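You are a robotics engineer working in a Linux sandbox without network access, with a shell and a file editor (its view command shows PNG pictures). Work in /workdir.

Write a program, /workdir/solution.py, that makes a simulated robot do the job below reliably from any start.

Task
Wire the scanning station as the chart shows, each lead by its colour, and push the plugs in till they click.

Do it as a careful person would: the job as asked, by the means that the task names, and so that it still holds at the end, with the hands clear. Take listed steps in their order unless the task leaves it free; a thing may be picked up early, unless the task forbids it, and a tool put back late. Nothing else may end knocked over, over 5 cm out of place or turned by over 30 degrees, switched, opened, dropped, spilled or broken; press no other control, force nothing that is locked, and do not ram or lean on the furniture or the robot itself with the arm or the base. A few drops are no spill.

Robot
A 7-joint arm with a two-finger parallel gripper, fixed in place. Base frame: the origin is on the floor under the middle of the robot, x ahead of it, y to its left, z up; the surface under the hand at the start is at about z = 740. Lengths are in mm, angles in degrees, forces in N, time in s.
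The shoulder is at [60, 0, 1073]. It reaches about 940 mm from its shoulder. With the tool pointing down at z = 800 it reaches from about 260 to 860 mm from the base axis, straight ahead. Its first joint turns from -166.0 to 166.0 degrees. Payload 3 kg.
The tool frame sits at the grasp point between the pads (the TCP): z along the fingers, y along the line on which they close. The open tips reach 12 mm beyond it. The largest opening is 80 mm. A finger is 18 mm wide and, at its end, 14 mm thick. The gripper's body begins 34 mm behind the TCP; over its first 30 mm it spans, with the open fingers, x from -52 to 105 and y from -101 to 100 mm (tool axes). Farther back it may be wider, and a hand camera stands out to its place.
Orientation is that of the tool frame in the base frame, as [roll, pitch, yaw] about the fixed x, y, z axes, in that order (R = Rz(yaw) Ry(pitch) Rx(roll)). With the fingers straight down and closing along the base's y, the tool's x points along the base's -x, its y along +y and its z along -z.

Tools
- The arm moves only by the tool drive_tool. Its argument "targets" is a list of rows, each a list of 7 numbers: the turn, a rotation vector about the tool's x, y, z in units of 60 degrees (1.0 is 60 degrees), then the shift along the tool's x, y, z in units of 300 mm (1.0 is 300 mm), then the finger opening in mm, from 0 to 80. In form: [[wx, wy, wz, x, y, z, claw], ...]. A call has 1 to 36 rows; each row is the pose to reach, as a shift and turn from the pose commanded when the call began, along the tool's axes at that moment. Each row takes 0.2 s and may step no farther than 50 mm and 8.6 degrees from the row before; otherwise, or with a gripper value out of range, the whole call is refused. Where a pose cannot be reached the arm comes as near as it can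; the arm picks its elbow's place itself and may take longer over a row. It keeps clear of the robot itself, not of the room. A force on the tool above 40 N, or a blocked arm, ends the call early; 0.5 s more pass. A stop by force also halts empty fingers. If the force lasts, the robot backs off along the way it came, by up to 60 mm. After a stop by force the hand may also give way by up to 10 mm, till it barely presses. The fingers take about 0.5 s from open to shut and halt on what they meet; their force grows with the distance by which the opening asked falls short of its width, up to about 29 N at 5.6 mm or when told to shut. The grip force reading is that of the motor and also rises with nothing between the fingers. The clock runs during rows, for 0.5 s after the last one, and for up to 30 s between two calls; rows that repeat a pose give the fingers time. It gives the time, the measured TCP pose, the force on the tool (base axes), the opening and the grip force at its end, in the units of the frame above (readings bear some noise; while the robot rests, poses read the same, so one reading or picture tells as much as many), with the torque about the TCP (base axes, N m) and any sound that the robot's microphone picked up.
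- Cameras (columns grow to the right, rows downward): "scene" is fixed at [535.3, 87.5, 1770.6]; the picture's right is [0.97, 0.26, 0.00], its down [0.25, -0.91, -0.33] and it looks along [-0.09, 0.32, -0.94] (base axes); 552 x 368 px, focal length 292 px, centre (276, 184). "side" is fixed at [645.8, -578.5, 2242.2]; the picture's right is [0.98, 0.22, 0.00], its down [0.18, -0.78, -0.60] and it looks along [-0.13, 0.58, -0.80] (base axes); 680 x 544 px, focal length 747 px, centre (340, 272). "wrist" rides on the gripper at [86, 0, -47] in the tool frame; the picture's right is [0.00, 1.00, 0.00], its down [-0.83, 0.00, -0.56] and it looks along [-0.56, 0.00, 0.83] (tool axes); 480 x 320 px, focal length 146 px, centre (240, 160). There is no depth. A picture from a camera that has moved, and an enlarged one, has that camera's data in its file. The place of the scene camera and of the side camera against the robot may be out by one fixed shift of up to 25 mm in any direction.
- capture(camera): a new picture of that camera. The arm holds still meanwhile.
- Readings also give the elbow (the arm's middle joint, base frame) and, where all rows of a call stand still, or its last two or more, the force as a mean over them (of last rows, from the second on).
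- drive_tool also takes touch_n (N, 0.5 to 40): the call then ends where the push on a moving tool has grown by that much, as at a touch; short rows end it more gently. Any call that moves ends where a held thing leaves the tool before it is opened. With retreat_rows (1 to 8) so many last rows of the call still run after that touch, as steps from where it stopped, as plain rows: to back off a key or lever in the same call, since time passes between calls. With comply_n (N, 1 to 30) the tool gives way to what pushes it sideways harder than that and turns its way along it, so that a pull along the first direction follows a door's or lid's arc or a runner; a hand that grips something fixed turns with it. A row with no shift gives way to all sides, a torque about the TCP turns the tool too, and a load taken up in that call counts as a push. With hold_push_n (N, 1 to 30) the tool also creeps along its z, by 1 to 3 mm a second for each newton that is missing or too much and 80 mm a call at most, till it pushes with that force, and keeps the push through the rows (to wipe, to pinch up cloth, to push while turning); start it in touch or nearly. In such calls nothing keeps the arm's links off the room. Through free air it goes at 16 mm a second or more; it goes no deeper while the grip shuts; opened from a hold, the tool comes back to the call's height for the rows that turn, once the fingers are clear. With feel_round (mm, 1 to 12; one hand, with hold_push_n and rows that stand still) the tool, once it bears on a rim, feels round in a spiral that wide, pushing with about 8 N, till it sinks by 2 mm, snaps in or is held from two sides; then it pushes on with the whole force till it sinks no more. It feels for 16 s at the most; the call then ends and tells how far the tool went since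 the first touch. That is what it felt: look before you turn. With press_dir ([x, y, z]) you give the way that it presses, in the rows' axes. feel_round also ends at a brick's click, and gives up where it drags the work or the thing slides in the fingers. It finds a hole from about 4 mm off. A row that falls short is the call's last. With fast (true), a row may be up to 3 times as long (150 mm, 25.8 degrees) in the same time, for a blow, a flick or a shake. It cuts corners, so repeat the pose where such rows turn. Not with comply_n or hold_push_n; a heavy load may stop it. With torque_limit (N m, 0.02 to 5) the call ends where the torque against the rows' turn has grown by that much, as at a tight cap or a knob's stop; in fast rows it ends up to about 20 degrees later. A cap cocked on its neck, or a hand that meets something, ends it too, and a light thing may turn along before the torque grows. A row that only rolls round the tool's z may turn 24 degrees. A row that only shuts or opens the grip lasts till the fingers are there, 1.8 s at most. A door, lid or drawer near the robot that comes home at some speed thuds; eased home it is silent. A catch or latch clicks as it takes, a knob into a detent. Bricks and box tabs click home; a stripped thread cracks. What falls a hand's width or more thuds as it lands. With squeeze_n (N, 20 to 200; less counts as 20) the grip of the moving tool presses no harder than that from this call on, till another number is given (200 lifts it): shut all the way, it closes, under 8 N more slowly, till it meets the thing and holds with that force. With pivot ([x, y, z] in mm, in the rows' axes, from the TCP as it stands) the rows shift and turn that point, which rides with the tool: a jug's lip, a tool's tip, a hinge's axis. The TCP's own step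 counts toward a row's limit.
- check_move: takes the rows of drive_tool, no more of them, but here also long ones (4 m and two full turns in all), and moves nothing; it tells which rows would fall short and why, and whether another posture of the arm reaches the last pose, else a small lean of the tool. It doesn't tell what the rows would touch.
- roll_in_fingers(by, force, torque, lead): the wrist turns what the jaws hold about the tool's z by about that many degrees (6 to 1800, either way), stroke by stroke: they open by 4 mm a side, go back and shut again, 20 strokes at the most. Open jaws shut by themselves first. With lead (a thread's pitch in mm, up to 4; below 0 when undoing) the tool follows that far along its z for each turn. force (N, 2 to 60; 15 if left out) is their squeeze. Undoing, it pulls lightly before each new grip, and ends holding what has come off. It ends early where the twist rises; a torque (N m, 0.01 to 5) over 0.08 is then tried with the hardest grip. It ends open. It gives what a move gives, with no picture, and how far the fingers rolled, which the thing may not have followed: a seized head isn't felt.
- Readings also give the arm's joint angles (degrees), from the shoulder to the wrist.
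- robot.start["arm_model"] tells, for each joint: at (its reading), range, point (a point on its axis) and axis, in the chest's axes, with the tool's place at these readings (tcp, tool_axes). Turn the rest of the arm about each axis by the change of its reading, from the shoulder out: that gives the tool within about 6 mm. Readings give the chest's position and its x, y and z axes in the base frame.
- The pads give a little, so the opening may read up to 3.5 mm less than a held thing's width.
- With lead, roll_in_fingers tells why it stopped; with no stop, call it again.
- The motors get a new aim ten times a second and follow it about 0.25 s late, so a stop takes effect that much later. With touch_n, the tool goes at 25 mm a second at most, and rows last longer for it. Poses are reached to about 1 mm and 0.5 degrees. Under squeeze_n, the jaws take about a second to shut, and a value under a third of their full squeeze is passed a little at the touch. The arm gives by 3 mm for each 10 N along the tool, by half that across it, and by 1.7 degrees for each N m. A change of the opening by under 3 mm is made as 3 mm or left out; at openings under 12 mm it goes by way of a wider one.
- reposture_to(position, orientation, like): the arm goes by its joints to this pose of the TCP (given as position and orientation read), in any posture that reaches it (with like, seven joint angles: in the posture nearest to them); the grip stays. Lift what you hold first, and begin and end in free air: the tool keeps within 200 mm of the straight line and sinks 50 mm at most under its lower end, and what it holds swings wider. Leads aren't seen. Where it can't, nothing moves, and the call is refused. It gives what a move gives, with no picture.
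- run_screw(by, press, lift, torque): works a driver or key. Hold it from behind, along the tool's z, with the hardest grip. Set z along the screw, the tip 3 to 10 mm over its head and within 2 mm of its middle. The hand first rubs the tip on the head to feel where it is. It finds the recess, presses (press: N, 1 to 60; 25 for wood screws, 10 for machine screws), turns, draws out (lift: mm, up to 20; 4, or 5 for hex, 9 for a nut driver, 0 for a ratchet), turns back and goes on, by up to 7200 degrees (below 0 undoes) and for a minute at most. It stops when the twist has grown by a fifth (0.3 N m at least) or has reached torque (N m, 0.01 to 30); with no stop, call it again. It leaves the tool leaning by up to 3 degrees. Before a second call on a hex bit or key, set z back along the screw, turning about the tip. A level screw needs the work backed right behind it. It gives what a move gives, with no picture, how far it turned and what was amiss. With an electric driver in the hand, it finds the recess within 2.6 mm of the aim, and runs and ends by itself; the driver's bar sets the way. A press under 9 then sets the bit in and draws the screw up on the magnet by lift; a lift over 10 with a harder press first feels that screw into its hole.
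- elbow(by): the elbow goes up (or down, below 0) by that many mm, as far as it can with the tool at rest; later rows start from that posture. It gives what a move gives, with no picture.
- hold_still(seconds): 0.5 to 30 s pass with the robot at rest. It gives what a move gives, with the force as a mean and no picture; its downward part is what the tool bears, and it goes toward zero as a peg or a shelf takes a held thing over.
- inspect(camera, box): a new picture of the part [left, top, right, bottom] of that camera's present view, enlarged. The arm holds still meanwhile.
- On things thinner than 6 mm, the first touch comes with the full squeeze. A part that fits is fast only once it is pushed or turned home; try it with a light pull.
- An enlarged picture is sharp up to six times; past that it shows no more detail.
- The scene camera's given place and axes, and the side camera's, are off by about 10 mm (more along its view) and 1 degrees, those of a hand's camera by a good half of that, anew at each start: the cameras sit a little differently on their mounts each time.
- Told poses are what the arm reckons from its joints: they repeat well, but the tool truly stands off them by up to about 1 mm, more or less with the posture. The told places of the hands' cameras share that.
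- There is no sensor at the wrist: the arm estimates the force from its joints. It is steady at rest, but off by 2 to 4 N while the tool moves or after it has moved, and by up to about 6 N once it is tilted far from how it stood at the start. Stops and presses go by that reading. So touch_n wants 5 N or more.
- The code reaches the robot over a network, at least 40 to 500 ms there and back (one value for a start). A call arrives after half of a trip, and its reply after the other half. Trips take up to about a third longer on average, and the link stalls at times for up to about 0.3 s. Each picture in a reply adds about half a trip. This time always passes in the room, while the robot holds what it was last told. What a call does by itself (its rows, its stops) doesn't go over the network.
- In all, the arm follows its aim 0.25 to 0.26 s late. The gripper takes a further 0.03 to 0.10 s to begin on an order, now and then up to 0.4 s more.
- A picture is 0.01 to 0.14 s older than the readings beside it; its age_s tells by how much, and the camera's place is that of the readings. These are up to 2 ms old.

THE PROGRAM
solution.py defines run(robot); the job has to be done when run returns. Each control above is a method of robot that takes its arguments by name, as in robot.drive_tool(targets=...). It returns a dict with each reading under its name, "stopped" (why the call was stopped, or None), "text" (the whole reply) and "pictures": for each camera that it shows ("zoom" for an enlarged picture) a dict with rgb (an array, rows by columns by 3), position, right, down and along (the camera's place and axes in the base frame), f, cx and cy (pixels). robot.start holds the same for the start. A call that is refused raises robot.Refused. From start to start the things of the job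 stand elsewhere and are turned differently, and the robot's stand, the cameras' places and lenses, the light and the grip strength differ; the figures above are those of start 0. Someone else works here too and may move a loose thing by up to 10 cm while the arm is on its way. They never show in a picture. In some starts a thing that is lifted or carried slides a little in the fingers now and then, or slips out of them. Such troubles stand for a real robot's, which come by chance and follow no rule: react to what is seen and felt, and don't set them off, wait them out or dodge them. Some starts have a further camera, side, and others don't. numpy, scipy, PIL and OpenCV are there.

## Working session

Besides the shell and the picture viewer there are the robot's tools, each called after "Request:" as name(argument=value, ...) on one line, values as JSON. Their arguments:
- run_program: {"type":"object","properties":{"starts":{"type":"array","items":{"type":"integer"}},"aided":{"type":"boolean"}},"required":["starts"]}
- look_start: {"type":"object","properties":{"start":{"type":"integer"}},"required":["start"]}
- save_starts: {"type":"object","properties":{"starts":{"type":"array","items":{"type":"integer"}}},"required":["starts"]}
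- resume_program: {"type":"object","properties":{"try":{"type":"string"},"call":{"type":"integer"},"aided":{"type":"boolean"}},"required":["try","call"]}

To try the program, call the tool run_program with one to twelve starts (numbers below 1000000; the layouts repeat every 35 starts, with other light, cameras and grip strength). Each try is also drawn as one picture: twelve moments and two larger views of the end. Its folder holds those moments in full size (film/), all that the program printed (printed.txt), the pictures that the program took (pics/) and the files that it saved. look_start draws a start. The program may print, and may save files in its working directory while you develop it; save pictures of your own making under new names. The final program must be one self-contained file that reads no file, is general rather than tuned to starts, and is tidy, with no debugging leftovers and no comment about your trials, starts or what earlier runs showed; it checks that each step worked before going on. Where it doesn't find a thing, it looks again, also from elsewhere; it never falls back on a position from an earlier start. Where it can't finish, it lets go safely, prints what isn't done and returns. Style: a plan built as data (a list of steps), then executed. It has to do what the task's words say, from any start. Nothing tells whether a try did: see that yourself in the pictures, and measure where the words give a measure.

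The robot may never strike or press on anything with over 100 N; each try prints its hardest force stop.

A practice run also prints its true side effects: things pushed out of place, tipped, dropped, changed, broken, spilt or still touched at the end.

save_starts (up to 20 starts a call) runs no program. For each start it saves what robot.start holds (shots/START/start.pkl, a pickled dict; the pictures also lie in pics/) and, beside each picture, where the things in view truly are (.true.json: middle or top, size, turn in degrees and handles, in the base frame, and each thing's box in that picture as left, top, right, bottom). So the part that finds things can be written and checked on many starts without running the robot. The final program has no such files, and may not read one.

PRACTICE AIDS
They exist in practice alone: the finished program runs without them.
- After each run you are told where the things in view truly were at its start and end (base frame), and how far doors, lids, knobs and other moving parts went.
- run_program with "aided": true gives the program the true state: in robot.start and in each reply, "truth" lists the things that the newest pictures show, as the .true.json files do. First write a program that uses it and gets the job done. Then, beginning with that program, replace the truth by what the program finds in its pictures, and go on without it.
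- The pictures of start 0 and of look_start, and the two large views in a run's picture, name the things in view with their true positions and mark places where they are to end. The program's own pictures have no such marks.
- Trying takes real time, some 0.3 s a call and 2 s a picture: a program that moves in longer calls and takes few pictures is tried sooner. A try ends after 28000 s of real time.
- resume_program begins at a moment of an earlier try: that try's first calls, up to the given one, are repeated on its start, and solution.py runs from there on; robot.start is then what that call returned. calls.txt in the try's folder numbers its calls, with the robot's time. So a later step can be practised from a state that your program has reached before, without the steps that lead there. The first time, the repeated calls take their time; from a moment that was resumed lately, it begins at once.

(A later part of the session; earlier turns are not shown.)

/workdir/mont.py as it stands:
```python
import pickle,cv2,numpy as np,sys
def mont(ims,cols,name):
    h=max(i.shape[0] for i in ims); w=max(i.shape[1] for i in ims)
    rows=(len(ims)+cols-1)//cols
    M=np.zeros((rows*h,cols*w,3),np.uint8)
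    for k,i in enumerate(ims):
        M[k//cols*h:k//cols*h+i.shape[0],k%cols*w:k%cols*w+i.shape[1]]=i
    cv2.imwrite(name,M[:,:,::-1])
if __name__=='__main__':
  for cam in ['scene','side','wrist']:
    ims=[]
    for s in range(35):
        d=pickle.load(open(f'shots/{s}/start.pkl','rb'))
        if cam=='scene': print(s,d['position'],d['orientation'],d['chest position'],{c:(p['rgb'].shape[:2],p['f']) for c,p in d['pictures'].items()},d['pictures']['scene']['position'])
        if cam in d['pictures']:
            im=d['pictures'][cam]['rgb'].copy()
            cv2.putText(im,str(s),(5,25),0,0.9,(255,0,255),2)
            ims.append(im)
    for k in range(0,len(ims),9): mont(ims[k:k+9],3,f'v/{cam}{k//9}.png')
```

View /workdir/v/scene0.png

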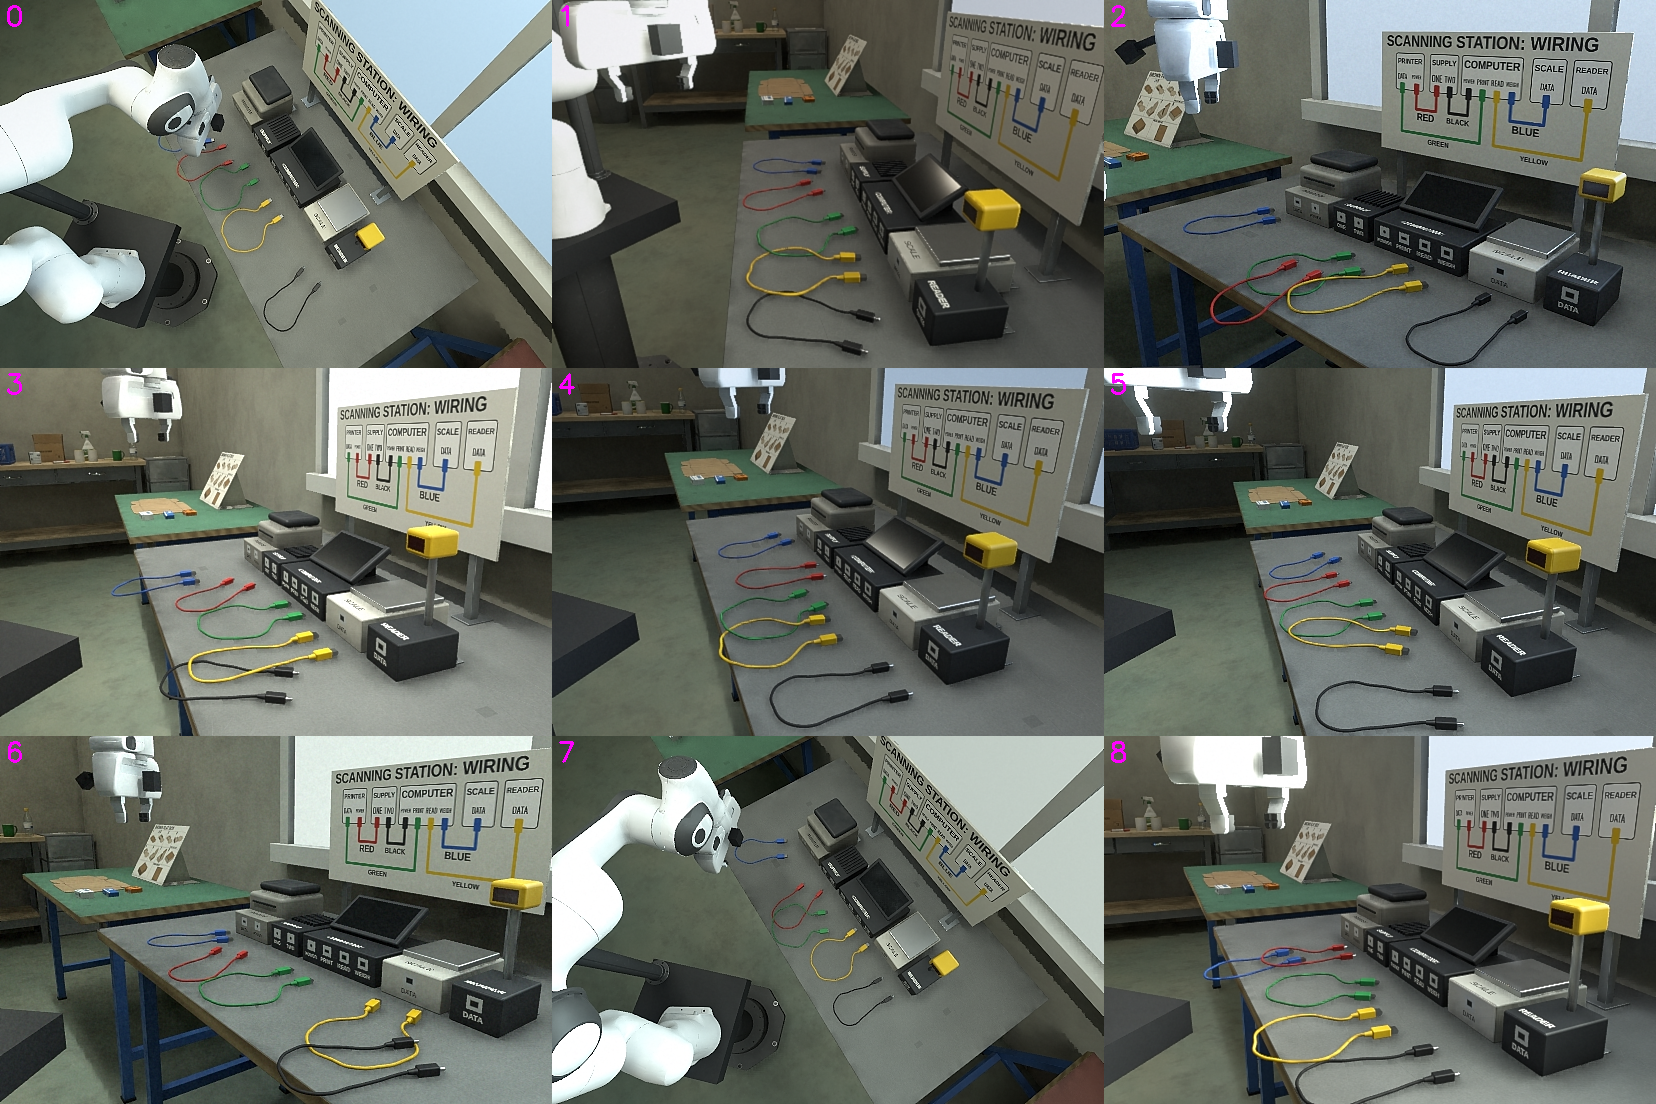

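View /workdir/v/side0.png

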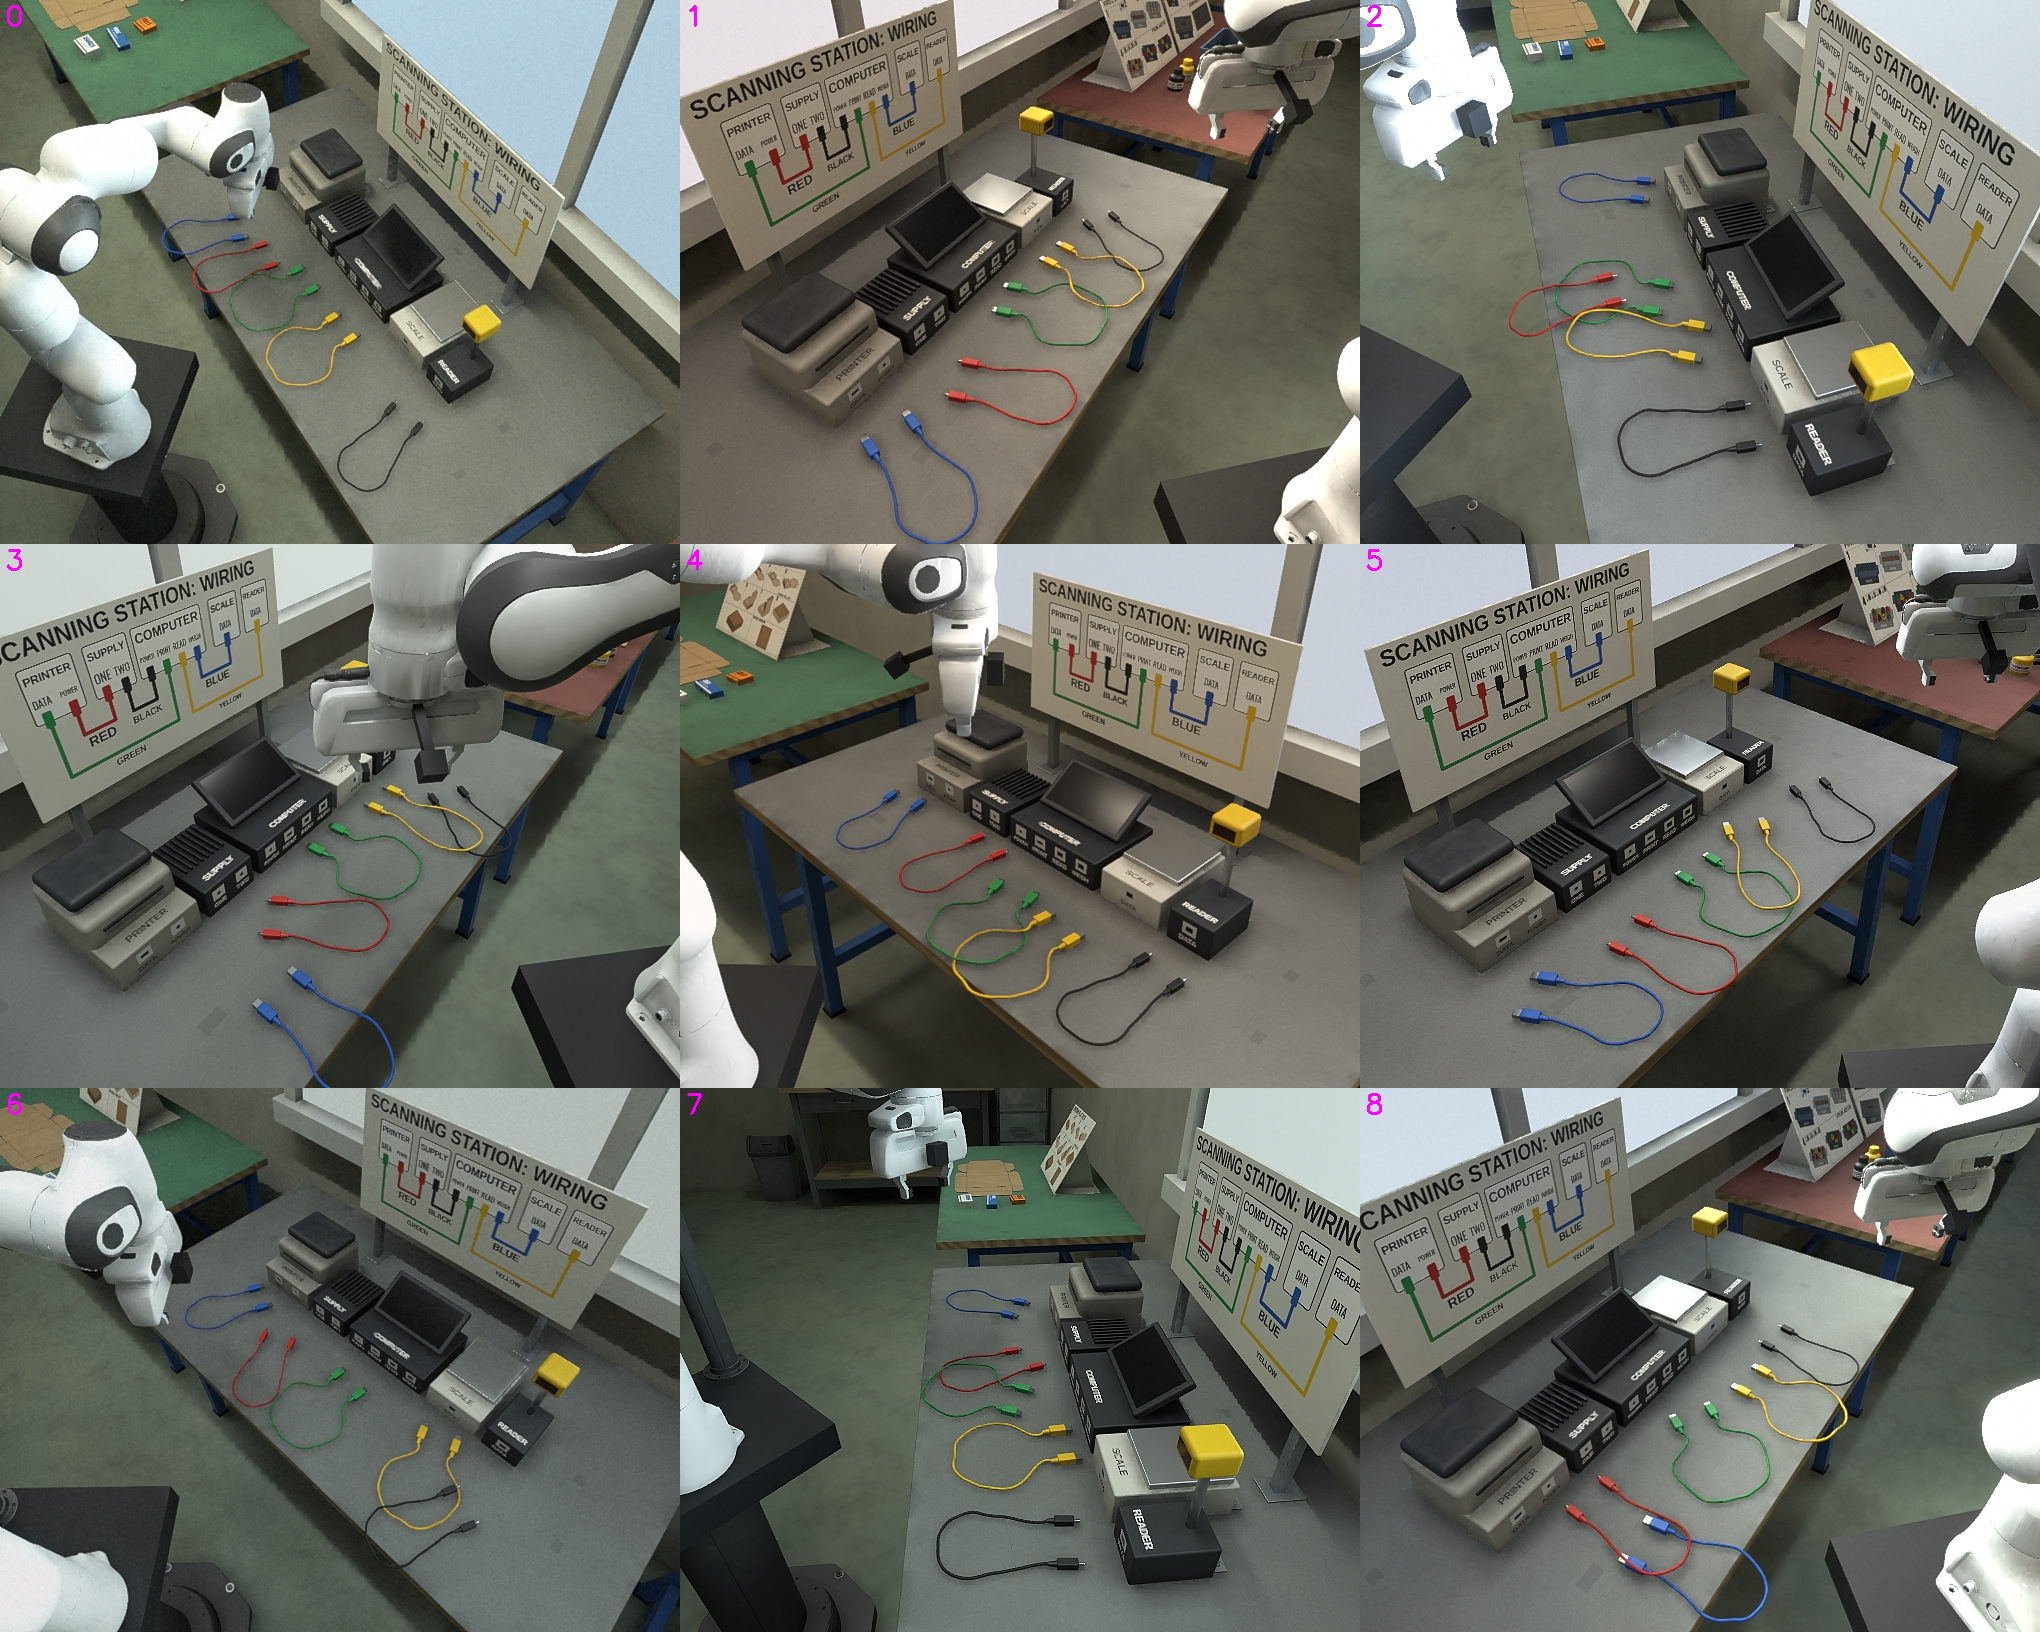

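```bash
cd /workdir; python3 -c "
import pickle,cv2,numpy as np,json
from mont import mont
ims=[]
for s in range(9,35):
    d=pickle.load(open(f'shots/{s}/start.pkl','rb'))
    im=cv2.resize(d['pictures']['side']['rgb'],None,fx=0.58,fy=0.58,interpolation=cv2.INTER_AREA).copy()
    cv2.putText(im,str(s),(5,25),0,0.9,(255,0,255),2)
    ims.append(im)
mont(ims,5,'v/rest.png')
for s in range(35):
    T={}
    for c in ['scene','side','wrist']:
        for t in json.load(open(f'shots/{s}/pics/000_{c}.true.json'))['things']:
            T[(t['name'],tuple(t['centre']))]=t
    print(s,' '.join(f\"{t['name'][:3]}({t['centre'][0]:.0f},{t['centre'][1]:.0f},{t['centre'][2]:.0f};{t.get('yaw')},{t.get('tilt')})\" for k,t in sorted(T.items()) if 'lead' not in t['name']).replace('.0','').replace(',90)',')'))
"
```

```text
0 bla(623,169,746;-28) bla(687,135,746;-28) blu(131,621,747;-65) blu(162,556,747;-65) gre(331,488,746;-44) gre(382,438,746;-45) red(224,546,746;-54) red(266,488,746;-54) yel(448,370,747;-41) yel(503,323,747;-41)
1 bla(776,133,746;-74) bla(796,63,746;-74) blu(299,625,747;-63) blu(331,561,747;-63) gre(541,374,746;-28) gre(605,340,746;-28) red(365,485,746;-25) red(430,455,746;-25) yel(662,253,748;-52,87) yel(704,205,747;-53)
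2 bla(592,364,746;-53) bla(635,306,746;-53) blu(150,822,747;-70) blu(175,754,747;-70) gre(353,548,746;-75) gre(371,478,746;-73) red(249,511,747;-43,88) red(300,463,747;-42,87) yel(463,483,747;-76) yel(480,413,747;-76)
3 bla(578,236,746;-77) bla(594,166,746;-77) blu(138,609,747;-49) blu(185,554,747;-49) gre(462,497,746;-44) gre(514,447,746;-44) red(276,593,746;-14) red(346,576,746;-14) yel(568,364,747;-45) yel(619,313,747;-45)
4 bla(673,239,746;-51) bla(718,183,746;-51) blu(190,729,747;-28) blu(254,695,747;-28) gre(432,422,746;-29) gre(494,387,746;-29) red(387,575,746;-52) red(432,518,746;-52) yel(516,334,748;-50,88) yel(563,280,747;-49)
5 bla(789,175,746;-70) bla(814,107,746;-70) blu(256,662,747;-15) blu(325,643,747;-15) gre(539,417,746;-49) gre(587,363,746;-49) red(379,533,746;-34) red(438,493,746;-34) yel(667,327,747;-82) yel(677,256,747;-82)
6 bla(710,197,747;-69,91) bla(734,128,746;-70) blu(279,751,747;-69) blu(304,684,747;-69) gre(494,474,746;-50) gre(540,419,746;-50) red(316,588,746;-17) red(384,566,746;-17) yel(672,322,747;-26) yel(737,290,747;-26)
7 bla(619,306,746;-50) bla(665,250,746;-50) blu(137,787,747;-74) blu(156,718,747;-74) gre(369,514,747;-71,87) gre(393,445,746;-71) red(265,602,746;-35) red(345,589,746;-28) yel(496,460,747;-41) yel(550,412,747;-41)
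8 bla(616,179,746;-53) bla(659,121,746;-53) blu(179,514,747;-37) blu(236,470,747;-37) gre(439,407,746;-76) gre(457,337,746;-76) red(286,597,746;-50) red(333,542,746;-50) yel(494,266,747;-50) yel(540,211,747;-51)
9 bla(702,137,746;-72) bla(733,69,746;-69) blu(228,668,747;-43) blu(280,619,747;-43) gre(376,427,746;-29) gre(479,405,746;-39) red(312,429,746;53) red(315,558,746;137) yel(551,256,747;-28) yel(614,222,747;-30)
10 bla(636,165,747;-60,88) bla(676,111,746;-55) blu(184,605,747;-64) blu(215,540,747;-64) gre(500,413,746;-40) gre(555,367,746;-40) red(319,575,746;-19) red(388,552,746;-19) yel(571,279,747;-33) yel(631,240,747;-34)
11 bla(624,206,746;-42) bla(677,157,746;-42) blu(117,737,747;-66) blu(147,671,747;-66) gre(386,475,746;-40) gre(441,429,746;-40) red(244,599,746;-83) red(253,527,746;-83) yel(403,314,747;-8) yel(475,304,747;-8)
12 bla(682,276,746;-56) bla(722,217,746;-56) blu(209,573,747;-62) blu(244,510,747;-62) gre(469,396,747;-53,87) gre(513,338,746;-53) red(403,512,746;-36) red(462,470,746;-36) yel(544,269,747;-40) yel(599,223,747;-40)
13 bla(724,193,746;-50) bla(770,138,746;-50) blu(218,649,747;-42) blu(272,602,747;-47) gre(430,427,746;-33) gre(490,389,746;-33) red(329,573,746;-51) red(372,515,746;-53) yel(636,315,747;-38) yel(693,271,747;-39)
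14 bla(724,152,746;-6) bla(796,145,746;-6) blu(270,715,747;-59) blu(307,654,747;-59) gre(589,432,746;-40) gre(644,385,746;-40) red(386,498,746;-9) red(458,487,746;-9) yel(660,292,747;-18) yel(729,269,747;-18)
15 bla(627,190,746;-53) bla(670,132,746;-53) blu(153,730,747;-36) blu(212,688,747;-36) gre(457,430,746;-21) gre(531,403,747;-25,87) red(294,591,746;-71) red(318,523,746;-71) yel(590,363,747;-62) yel(624,299,747;-61)
16 bla(721,198,746;-54) bla(763,140,746;-54) blu(233,666,747;-32) blu(294,628,747;-32) gre(558,450,746;-82) gre(568,379,746;-82) red(336,585,746;-40) red(391,539,746;-40) yel(586,324,747;-46) yel(636,272,747;-46)
17 bla(642,295,746;-53) bla(686,237,746;-53) blu(154,721,747;-25) blu(219,690,747;-25) gre(441,500,746;-33) gre(502,461,746;-33) red(245,515,746;-35) red(304,474,746;-35) yel(446,396,747;-64) yel(477,331,747;-64)
18 bla(692,266,746;-49) bla(729,218,746;-50) blu(186,768,747;-78) blu(201,698,747;-78) gre(430,485,746;-51) gre(475,429,746;-51) red(286,583,746;-57) red(325,522,746;-57) yel(541,335,747;-25) yel(606,304,747;-25)
19 bla(745,157,746;-49) bla(787,99,746;-54) blu(279,645,747;-51) blu(324,590,747;-51) gre(559,329,746;-29) gre(621,294,746;-32) red(473,478,746;-47) red(522,426,746;-47) yel(644,238,748;-47,87) yel(691,182,747;-45)
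20 bla(761,199,746;-65) bla(791,133,746;-65) blu(194,714,747;-43) blu(247,665,747;-43) gre(437,424,746;-58) gre(465,360,746;-51) red(324,589,746;-65) red(354,524,746;-65) yel(589,302,747;-71) yel(607,233,747;-76)
21 bla(628,260,747;-67,87) bla(654,189,746;-69) blu(131,614,747;-17) blu(200,593,747;-17) gre(409,490,746;-78) gre(423,419,746;-78) red(292,561,746;-30) red(355,524,747;-27,89) yel(506,369,747;-23) yel(572,341,747;-22)
22 bla(698,337,746;-46) bla(748,285,746;-46) blu(272,687,747;-59) blu(310,626,747;-59) gre(456,489,746;-23) gre(523,460,746;-26) red(368,602,746;-53) red(411,544,746;-53) yel(551,407,748;-67,88) yel(579,341,747;-72)
23 bla(649,196,747;-31,88) bla(710,152,746;-32) blu(251,772,747;-49) blu(298,718,747;-49) gre(540,497,746;-46) gre(590,445,746;-46) red(344,621,746;-33) red(404,582,746;-33) yel(626,323,747;-22) yel(693,296,747;-22)
24 bla(765,205,746;-33) bla(826,165,746;-33) blu(276,727,747;-40) blu(331,681,747;-40) gre(472,478,746;-36) gre(529,433,746;-36) red(384,589,746;-57) red(423,529,746;-57) yel(647,356,747;-68) yel(673,290,747;-69)
25 bla(657,264,746;-72) bla(678,196,746;-71) blu(187,681,747;-22) blu(253,654,747;-22) gre(422,423,746;-34) gre(482,378,746;-36) red(290,583,746;-14) red(360,566,746;-14) yel(522,337,748;-32,88) yel(583,295,748;-31,87)
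26 bla(608,189,746;-30) bla(671,153,746;-30) blu(193,784,747;-73) blu(214,715,747;-73) gre(449,456,746;-58) gre(483,392,746;-62) red(251,533,746;-48) red(299,479,746;-48) yel(519,328,747;-57) yel(560,268,747;-56)
27 bla(719,112,746;-42) bla(772,64,746;-42) blu(253,545,747;-35) blu(312,504,747;-35) gre(548,316,746;-78) gre(563,246,746;-78) red(427,454,746;-60) red(463,392,746;-60) yel(585,193,747;-54) yel(628,135,747;-54)
28 bla(721,227,746;-74) bla(741,158,746;-74) blu(267,652,747;-43) blu(320,603,747;-43) gre(428,457,746;-74) gre(440,524,746;-74) red(308,641,746;-45) red(355,585,746;-46) yel(613,340,747;-54) yel(654,282,747;-59)
29 bla(769,252,746;-10) bla(840,240,746;-10) blu(232,769,747;-32) blu(293,731,747;-32) gre(466,526,746;-45) gre(516,474,746;-45) red(354,651,746;-46) red(404,599,746;-46) yel(545,424,748;-48,87) yel(591,367,747;-49)
30 bla(643,308,746;-67) bla(672,242,746;-67) blu(161,745,747;-26) blu(225,713,747;-25) gre(392,546,746;-62) gre(426,482,746;-62) red(267,632,747;-65,88) red(297,566,746;-65) yel(467,409,747;-33) yel(532,358,747;-38)
31 bla(724,207,746;-68) bla(750,140,746;-68) blu(229,644,747;-15) blu(297,620,747;-14) gre(490,495,746;-47) gre(539,442,746;-47) red(352,579,746;-36) red(393,526,746;-36) yel(595,385,747;-19) yel(663,362,747;-19)
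32 bla(733,297,746;-44) bla(771,257,746;-42) blu(274,695,747;-77) blu(290,625,747;-77) gre(475,450,746;-52) gre(519,393,746;-52) red(336,482,746;-38) red(393,438,746;-38) yel(572,344,747;-17) yel(641,323,747;-16)
33 bla(583,205,746;-44) bla(635,155,746;-44) blu(174,654,747;-52) blu(219,597,747;-52) gre(356,456,746;-39) gre(406,399,747;-31) red(224,513,746;-66) red(253,447,746;-66) yel(524,356,747;-55) yel(562,294,747;-58)
34 bla(779,174,746;-66) bla(809,109,746;-66) blu(234,577,747;-52) blu(279,521,747;-52) gre(457,413,746;-34) gre(516,372,746;-38) red(414,536,746;-59) red(450,474,746;-59) yel(623,293,747;-74) yel(642,223,747;-75)
```

View /workdir/v/rest.png

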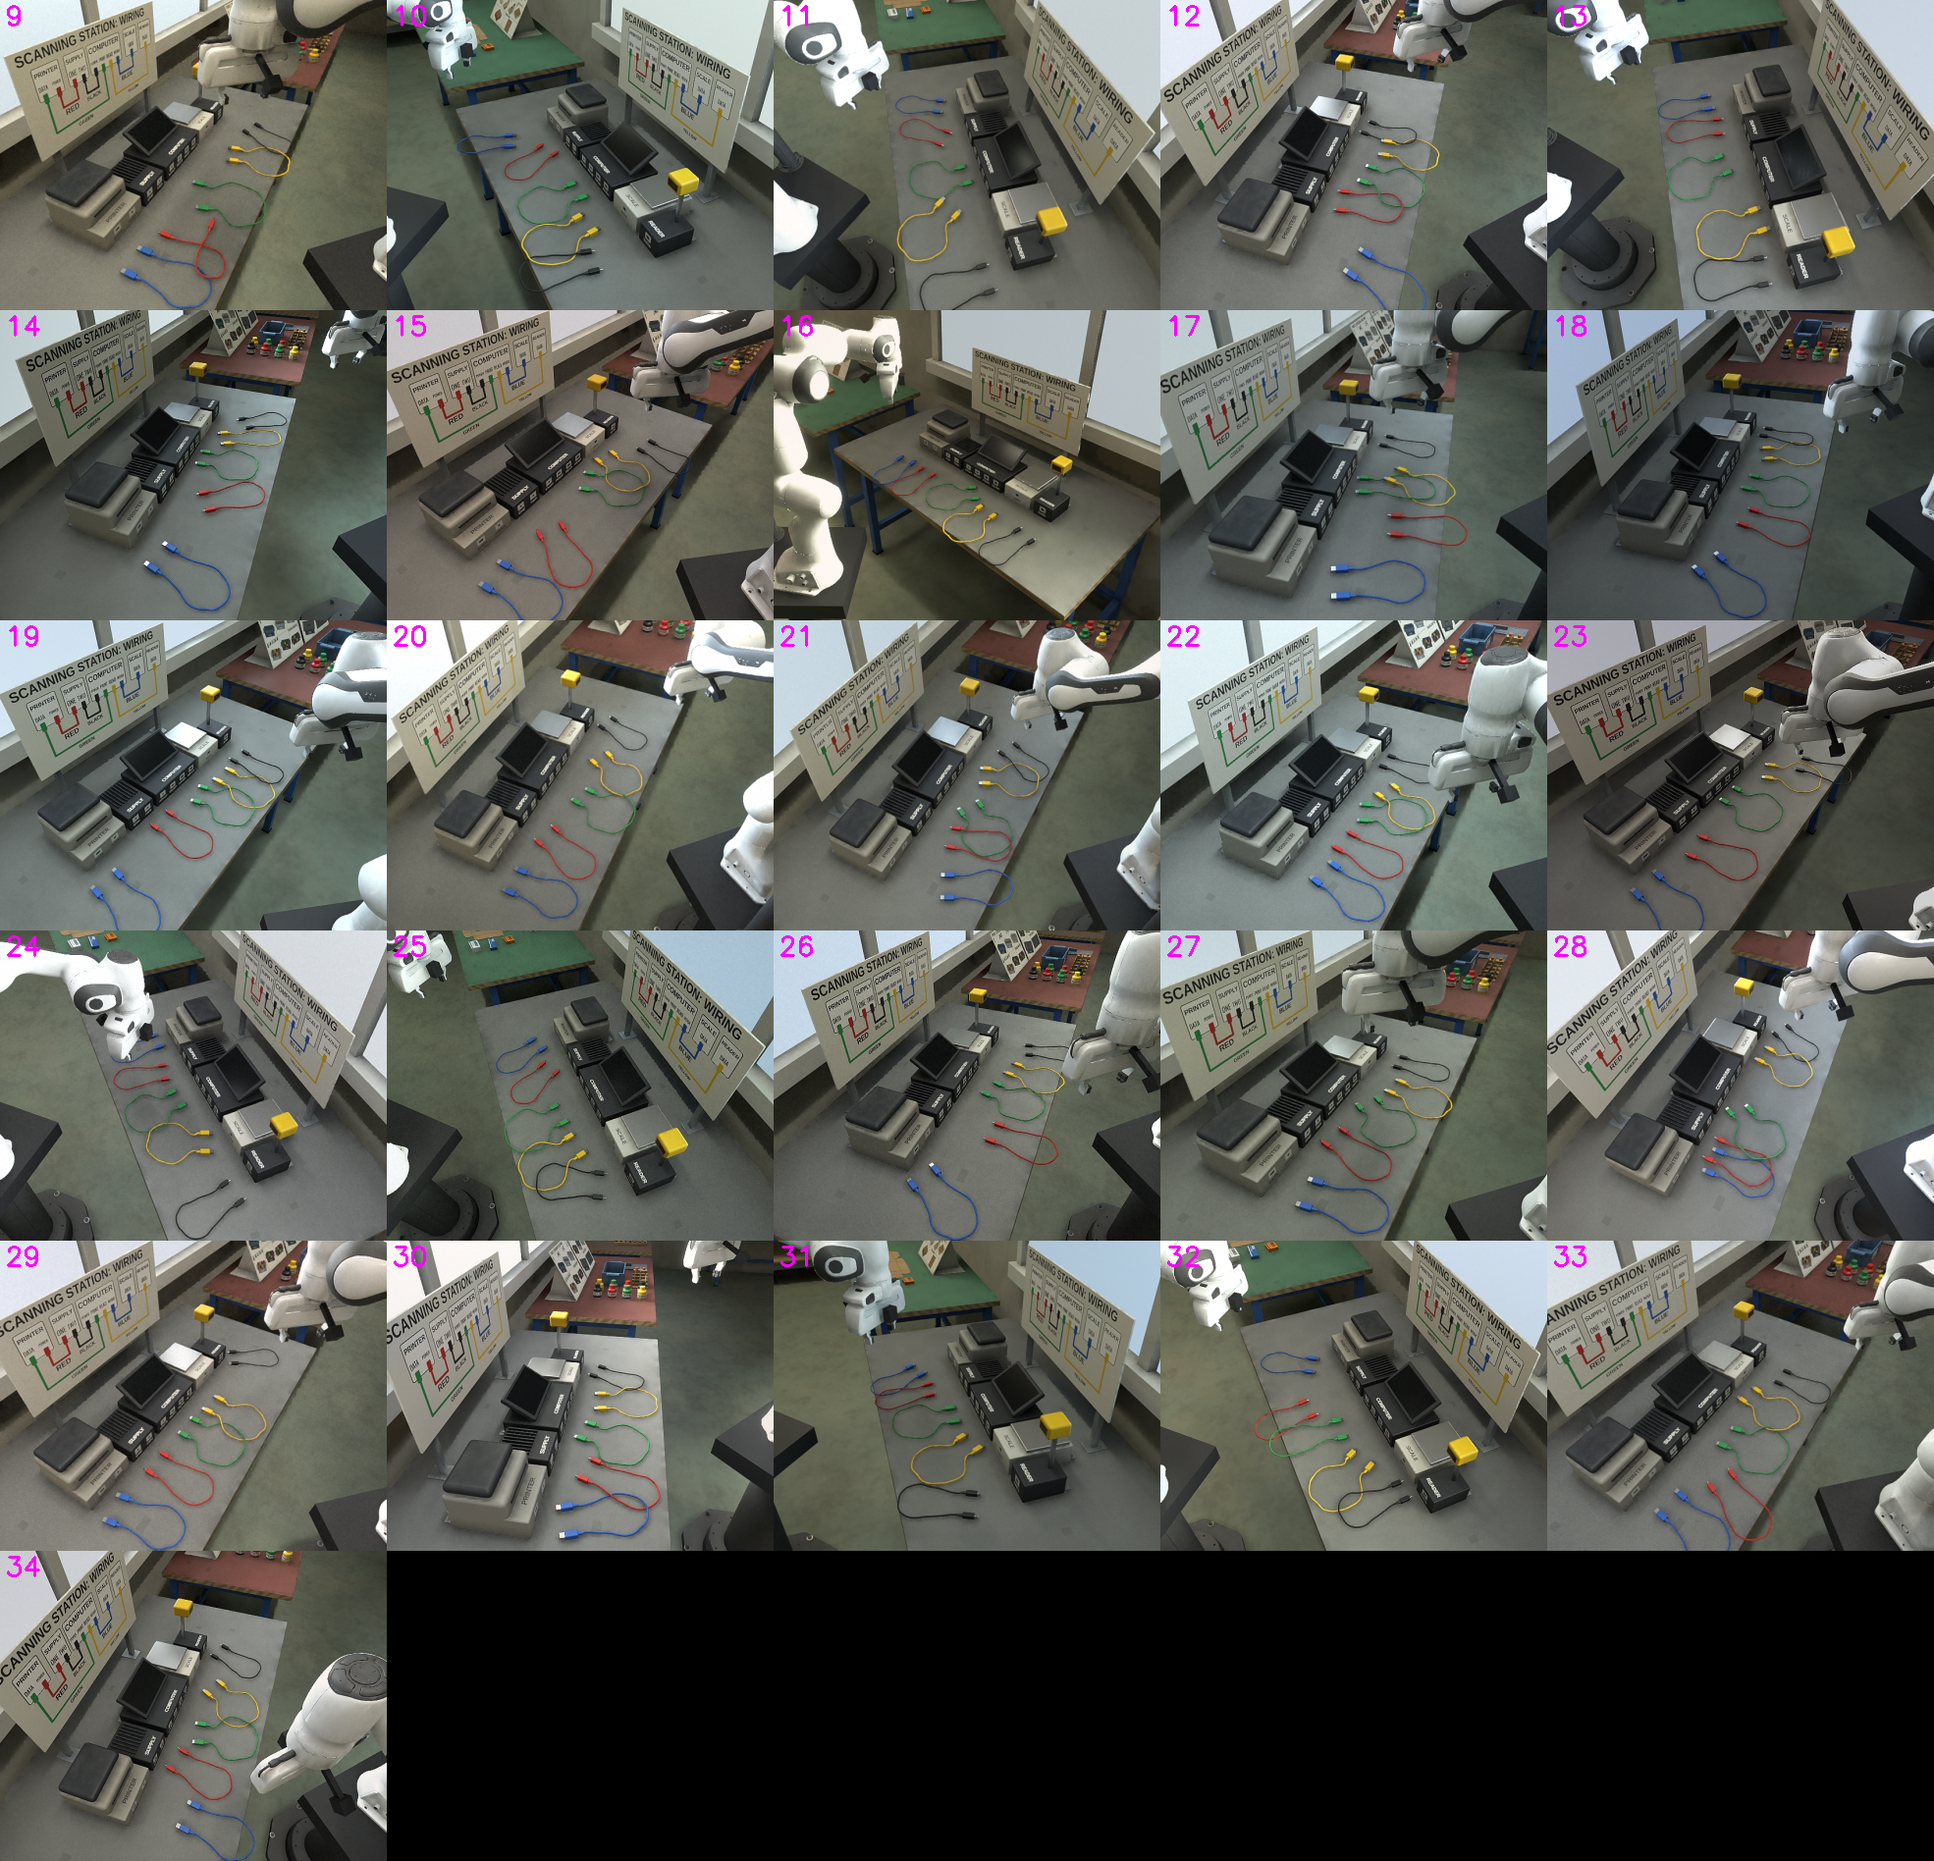

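```bash
cd /workdir; cat > base.py <<'E'
import pickle, math
import numpy as np, cv2
from scipy.spatial.transform import Rotation as Rot

def rot_of(r): return Rot.from_euler('xyz', r['orientation'], degrees=True).as_matrix()
def tool_rot(heading, lean=0.0, roll=0.0):
    """fingers down; -x of tool points along heading (deg); lean>0 points the fingers forward"""
    h=math.radians(heading)
    f=np.array([math.cos(h),math.sin(h),0]); l=np.array([-math.sin(h),math.cos(h),0]); d=np.array([0,0,-1.0])
    R=np.column_stack([-f,l,d])
    return R@Rot.from_euler('y',-lean,degrees=True).as_matrix()@Rot.from_euler('x',roll,degrees=True).as_matrix()
class Arm:
    def __init__(s,robot):
        s.r=robot; s.last=robot.start; s.gap=min(80.0,robot.start['finger_gap']); s.n=0
    @property
    def p(s): return np.array(s.last['position'],float)
    @property
    def R(s): return rot_of(s.last)
    def rows(s,p,R,gap,step=45,turn=8):
        R0=s.R; d=R0.T@(np.asarray(p,float)-s.p); w=Rot.from_matrix(R0.T@R).as_rotvec(degrees=True)
        n=max(1,math.ceil(np.linalg.norm(d)/step),math.ceil(np.linalg.norm(w)/turn))
        return [[*(w*k/n/60),*(d*k/n/300),gap] for k in range(1,n+1)]
    def go(s,p=None,R=None,gap=None,step=45,turn=8,**kw):
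        p=s.p if p is None else p; R=s.R if R is None else R
        if gap is not None: s.gap=gap
        while True:
            rows=s.rows(p,R,s.gap,step,turn)
            s.last=s.r.drive_tool(targets=[[float(x) for x in r] for r in rows[:36]],**kw)
            if len(rows)<=36 or s.last['stopped']: return s.last
    def cap(s,cam='wrist',box=None,name=None):
        if box is None: r=s.r.capture(camera=cam); p=r['pictures'][cam]
        else: r=s.r.inspect(camera=cam,box=[int(b) for b in box]); p=r['pictures']['zoom']
        if name: pickle.dump((p,{k:v for k,v in s.last.items() if k!='pictures'},r.get('truth')),open(name+'.pkl','wb'))
        return p
E
cat > e1.py <<'E'
def run(robot):
    a=Arm(robot)
    R=tool_rot(45)
    r=a.go([380,430,1000],R); print(r['text']); print(r.keys(), r['pictures'].keys())
    p=a.cap(name='a0')
    r=a.go([380,430,860],R); print(r['text'])
    p=a.cap(name='a1')
    p=a.cap(box=[120,80,360,240],name='a2'); print({k:(v.shape if k=='rgb' else v) for k,v in p.items()})
    p=a.cap(box=[200,130,280,190],name='a3'); print({k:(v.shape if k=='rgb' else v) for k,v in p.items()})
    p=a.cap(box=[0,100,480,260],name='a4'); print({k:(v.shape if k=='rgb' else v) for k,v in p.items()})
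    p=a.cap(box=[200,100,280,180],name='a5'); print({k:(v.shape if k=='rgb' else v) for k,v in p.items()})
    p=a.cap('side',box=[280,180,520,420],name='a6'); print({k:(v.shape if k=='rgb' else v) for k,v in p.items()})
    print(robot.capture(camera='scene')['text'])
E
cat base.py e1.py > solution.py
```

```text
(no output)
```

Request:
run_program(starts=[0], aided=true)

```text
start 0: the program ran to its end; ended at 5 s after 10 calls; force stops 0; side effects: none; picture: runs/004_start0/film.png
truly, at the start (base frame, mm): red lead middle [152.0, 448.0, 743.0]; red plug middle [224.0, 546.0, 746.0], turned -54.0 degrees; red plug middle [266.0, 488.0, 746.0], turned -54.0 degrees; black lead middle [602.0, 50.0, 743.0]; black plug middle [623.0, 169.0, 746.0], turned -28.0 degrees; black plug middle [687.0, 135.0, 746.0], turned -28.0 degrees; green lead middle [275.0, 380.0, 743.0]; green plug middle [331.0, 488.0, 746.0], turned -44.0 degrees; green plug middle [382.0, 438.0, 746.0], turned -45.0 degrees; yellow lead middle [399.0, 257.0, 743.0]; yellow plug middle [448.0, 370.0, 747.0], turned -41.0 degrees; yellow plug middle [503.0, 323.0, 747.0], turned -41.0 degrees; blue lead middle [41.0, 538.0, 742.0]; blue plug middle [131.0, 621.0, 747.0], turned -65.0 degrees; blue plug middle [162.0, 556.0, 747.0], turned -65.0 degrees
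truly, at the end (base frame, mm): red lead middle [152.0, 448.0, 743.0]; red plug middle [224.0, 546.0, 746.0], turned -54.0 degrees; red plug middle [266.0, 488.0, 746.0], turned -54.0 degrees; black lead middle [602.0, 50.0, 743.0]; black plug middle [623.0, 169.0, 746.0], turned -28.0 degrees; black plug middle [687.0, 135.0, 746.0], turned -28.0 degrees; green lead middle [275.0, 380.0, 743.0]; green plug middle [331.0, 488.0, 746.0], turned -44.0 degrees; green plug middle [382.0, 438.0, 746.0], turned -45.0 degrees; yellow lead middle [399.0, 257.0, 743.0]; yellow plug middle [448.0, 370.0, 747.0], turned -41.0 degrees; yellow plug middle [503.0, 323.0, 747.0], turned -41.0 degrees; blue lead middle [41.0, 538.0, 742.0]; blue plug middle [131.0, 621.0, 747.0], turned -65.0 degrees; blue plug middle [162.0, 556.0, 747.0], turned -65.0 degrees
clock: 1.8
position: [380.0, 429.7, 1000.6]
orientation: [-179.9, 0.0, -134.7]
wrist_force: [-1.5, -0.5, -1.0]
wrist_torque: [0.01, -0.11, 0.16]
finger_gap: 80.1
grasp_force: 0.1
joint angles: [59.4, 2.7, -6.1, 126.2, 0.3, 51.1, 7.9]
elbow: [117.0, 79.0, 1385.1]
joints allow a turn about the tool's z of: [110.0, -210.0]
chest position: [0.1, 0.2, 1073.0]
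chest axes: [[1.0, 0.0, 0.0], [0.0, 1.0, 0.0], [0.0, 0.0, 1.0]]
dict_keys(['stopped', 'text', 'clock', 'position', 'orientation', 'wrist_force', 'wrist_torque', 'finger_gap', 'grasp_force', 'joint angles', 'elbow', "joints allow a turn about the tool's z of", 'chest position', 'chest axes', 'truth', 'pictures']) dict_keys([])
clock: 3.4
position: [380.5, 431.1, 859.6]
orientation: [179.8, 0.1, -135.4]
wrist_force: [-0.4, -0.6, 0.2]
wrist_torque: [-0.08, 0.03, 0.13]
finger_gap: 80.1
grasp_force: 0.2
joint angles: [57.7, 17.9, -4.1, 130.2, 2.8, 31.8, 6.7]
elbow: [158.9, 144.8, 1349.1]
joints allow a turn about the tool's z of: [150.0, -260.0]
chest position: [0.2, 0.3, 1073.0]
chest axes: [[1.0, 0.0, -0.0001], [0.0, 1.0, -0.0001], [0.0001, 0.0001, 1.0]]
{'position': array([317.8, 369.3, 906.7]), 'right': array([-0.703 ,  0.7112,  0.0038]), 'down': array([0.5885, 0.5786, 0.5647]), 'along': array([ 0.3994,  0.3992, -0.8253]), 'f': 291.2, 'cx': 240.0, 'cy': 160.0, 'age_s': 0.027, 'rgb': (320, 480, 3)}
{'position': array([317.8, 369.4, 906.8]), 'right': array([-0.703 ,  0.7112,  0.0038]), 'down': array([0.5884, 0.5786, 0.5649]), 'along': array([ 0.3995,  0.3993, -0.8251]), 'f': 776.5, 'cx': 240.0, 'cy': 160.0, 'age_s': 0.054, 'rgb': (320, 480, 3)}
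{'position': array([317.8, 369.4, 906.9]), 'right': array([-0.703 ,  0.7112,  0.0037]), 'down': array([0.5883, 0.5785, 0.565 ]), 'along': array([ 0.3996,  0.3994, -0.825 ]), 'f': 145.6, 'cx': 240.0, 'cy': 160.0, 'age_s': 0.035, 'rgb': (320, 480, 3)}
{'position': array([317.8, 369.4, 906.9]), 'right': array([-0.703 ,  0.7112,  0.0037]), 'down': array([0.5883, 0.5785, 0.5651]), 'along': array([ 0.3997,  0.3994, -0.825 ]), 'f': 582.4, 'cx': 240.0, 'cy': 240.0, 'age_s': 0.039, 'rgb': (320, 480, 3)}
{'position': array([ 645.8, -578.5, 2242.2]), 'right': array([0.9759, 0.2183, 0.    ]), 'down': array([ 0.1753, -0.7836, -0.596 ]), 'along': array([-0.1301,  0.5816, -0.803 ]), 'f': 1693.9, 'cx': 204.0, 'cy': 208.5, 'age_s': 0.062, 'rgb': (544, 680, 3)}
taken
```

```bash
cd /workdir; ls -R runs/004_start0 | head -60; cat runs/004_start0/calls.txt; cat > show.py <<'E'
import sys,pickle,cv2,numpy as np
from mont import mont
# show.py cols scale files...
cols=int(sys.argv[1]); sc=float(sys.argv[2]); ims=[]
for f in sys.argv[3:]:
    if f.endswith('.pkl'): im=pickle.load(open(f,'rb'))[0]['rgb']
    else: im=cv2.imread(f)[:,:,::-1]
    im=cv2.resize(im,None,fx=sc,fy=sc,interpolation=cv2.INTER_CUBIC if sc>1 else cv2.INTER_AREA).copy()
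    cv2.putText(im,f.split('/')[-1][:-4],(5,15),0,0.5,(255,0,255),1)
    ims.append(im)
mont(ims,cols,'v/s.png')
E
python3 show.py 2 1.5 runs/004_start0/a[0-5].pkl
```

```text
runs/004_start0:
a0.pkl
a1.pkl
a2.pkl
a3.pkl
a4.pkl
a5.pkl
a6.pkl
calls.txt
film
film.png
pics
printed.txt
solution.py

runs/004_start0/film:
00_0s.png
01_0s.png
02_0s.png
03_5s.png
04_5s.png
05_5s.png
06_5s.png
07_5s.png
08_5s.png
09_5s.png
10_5s.png
11_5s.png

runs/004_start0/pics:
000_scene.json
000_scene.png
000_side.json
000_side.png
000_wrist.json
000_wrist.png
002_wrist.json
002_wrist.png
004_wrist.json
004_wrist.png
005_zoom.json
005_zoom.png
006_zoom.json
006_zoom.png
007_zoom.json
007_zoom.png
008_zoom.json
008_zoom.png
009_zoom.json
009_zoom.png
010_scene.json
010_scene.png
1 1.8 s drive_tool
2 1.9 s capture
3 3.4 s drive_tool
4 3.5 s capture
5 3.7 s inspect
6 3.9 s inspect
7 4.0 s inspect
8 4.2 s inspect
9 4.4 s inspect
10 4.5 s capture
```

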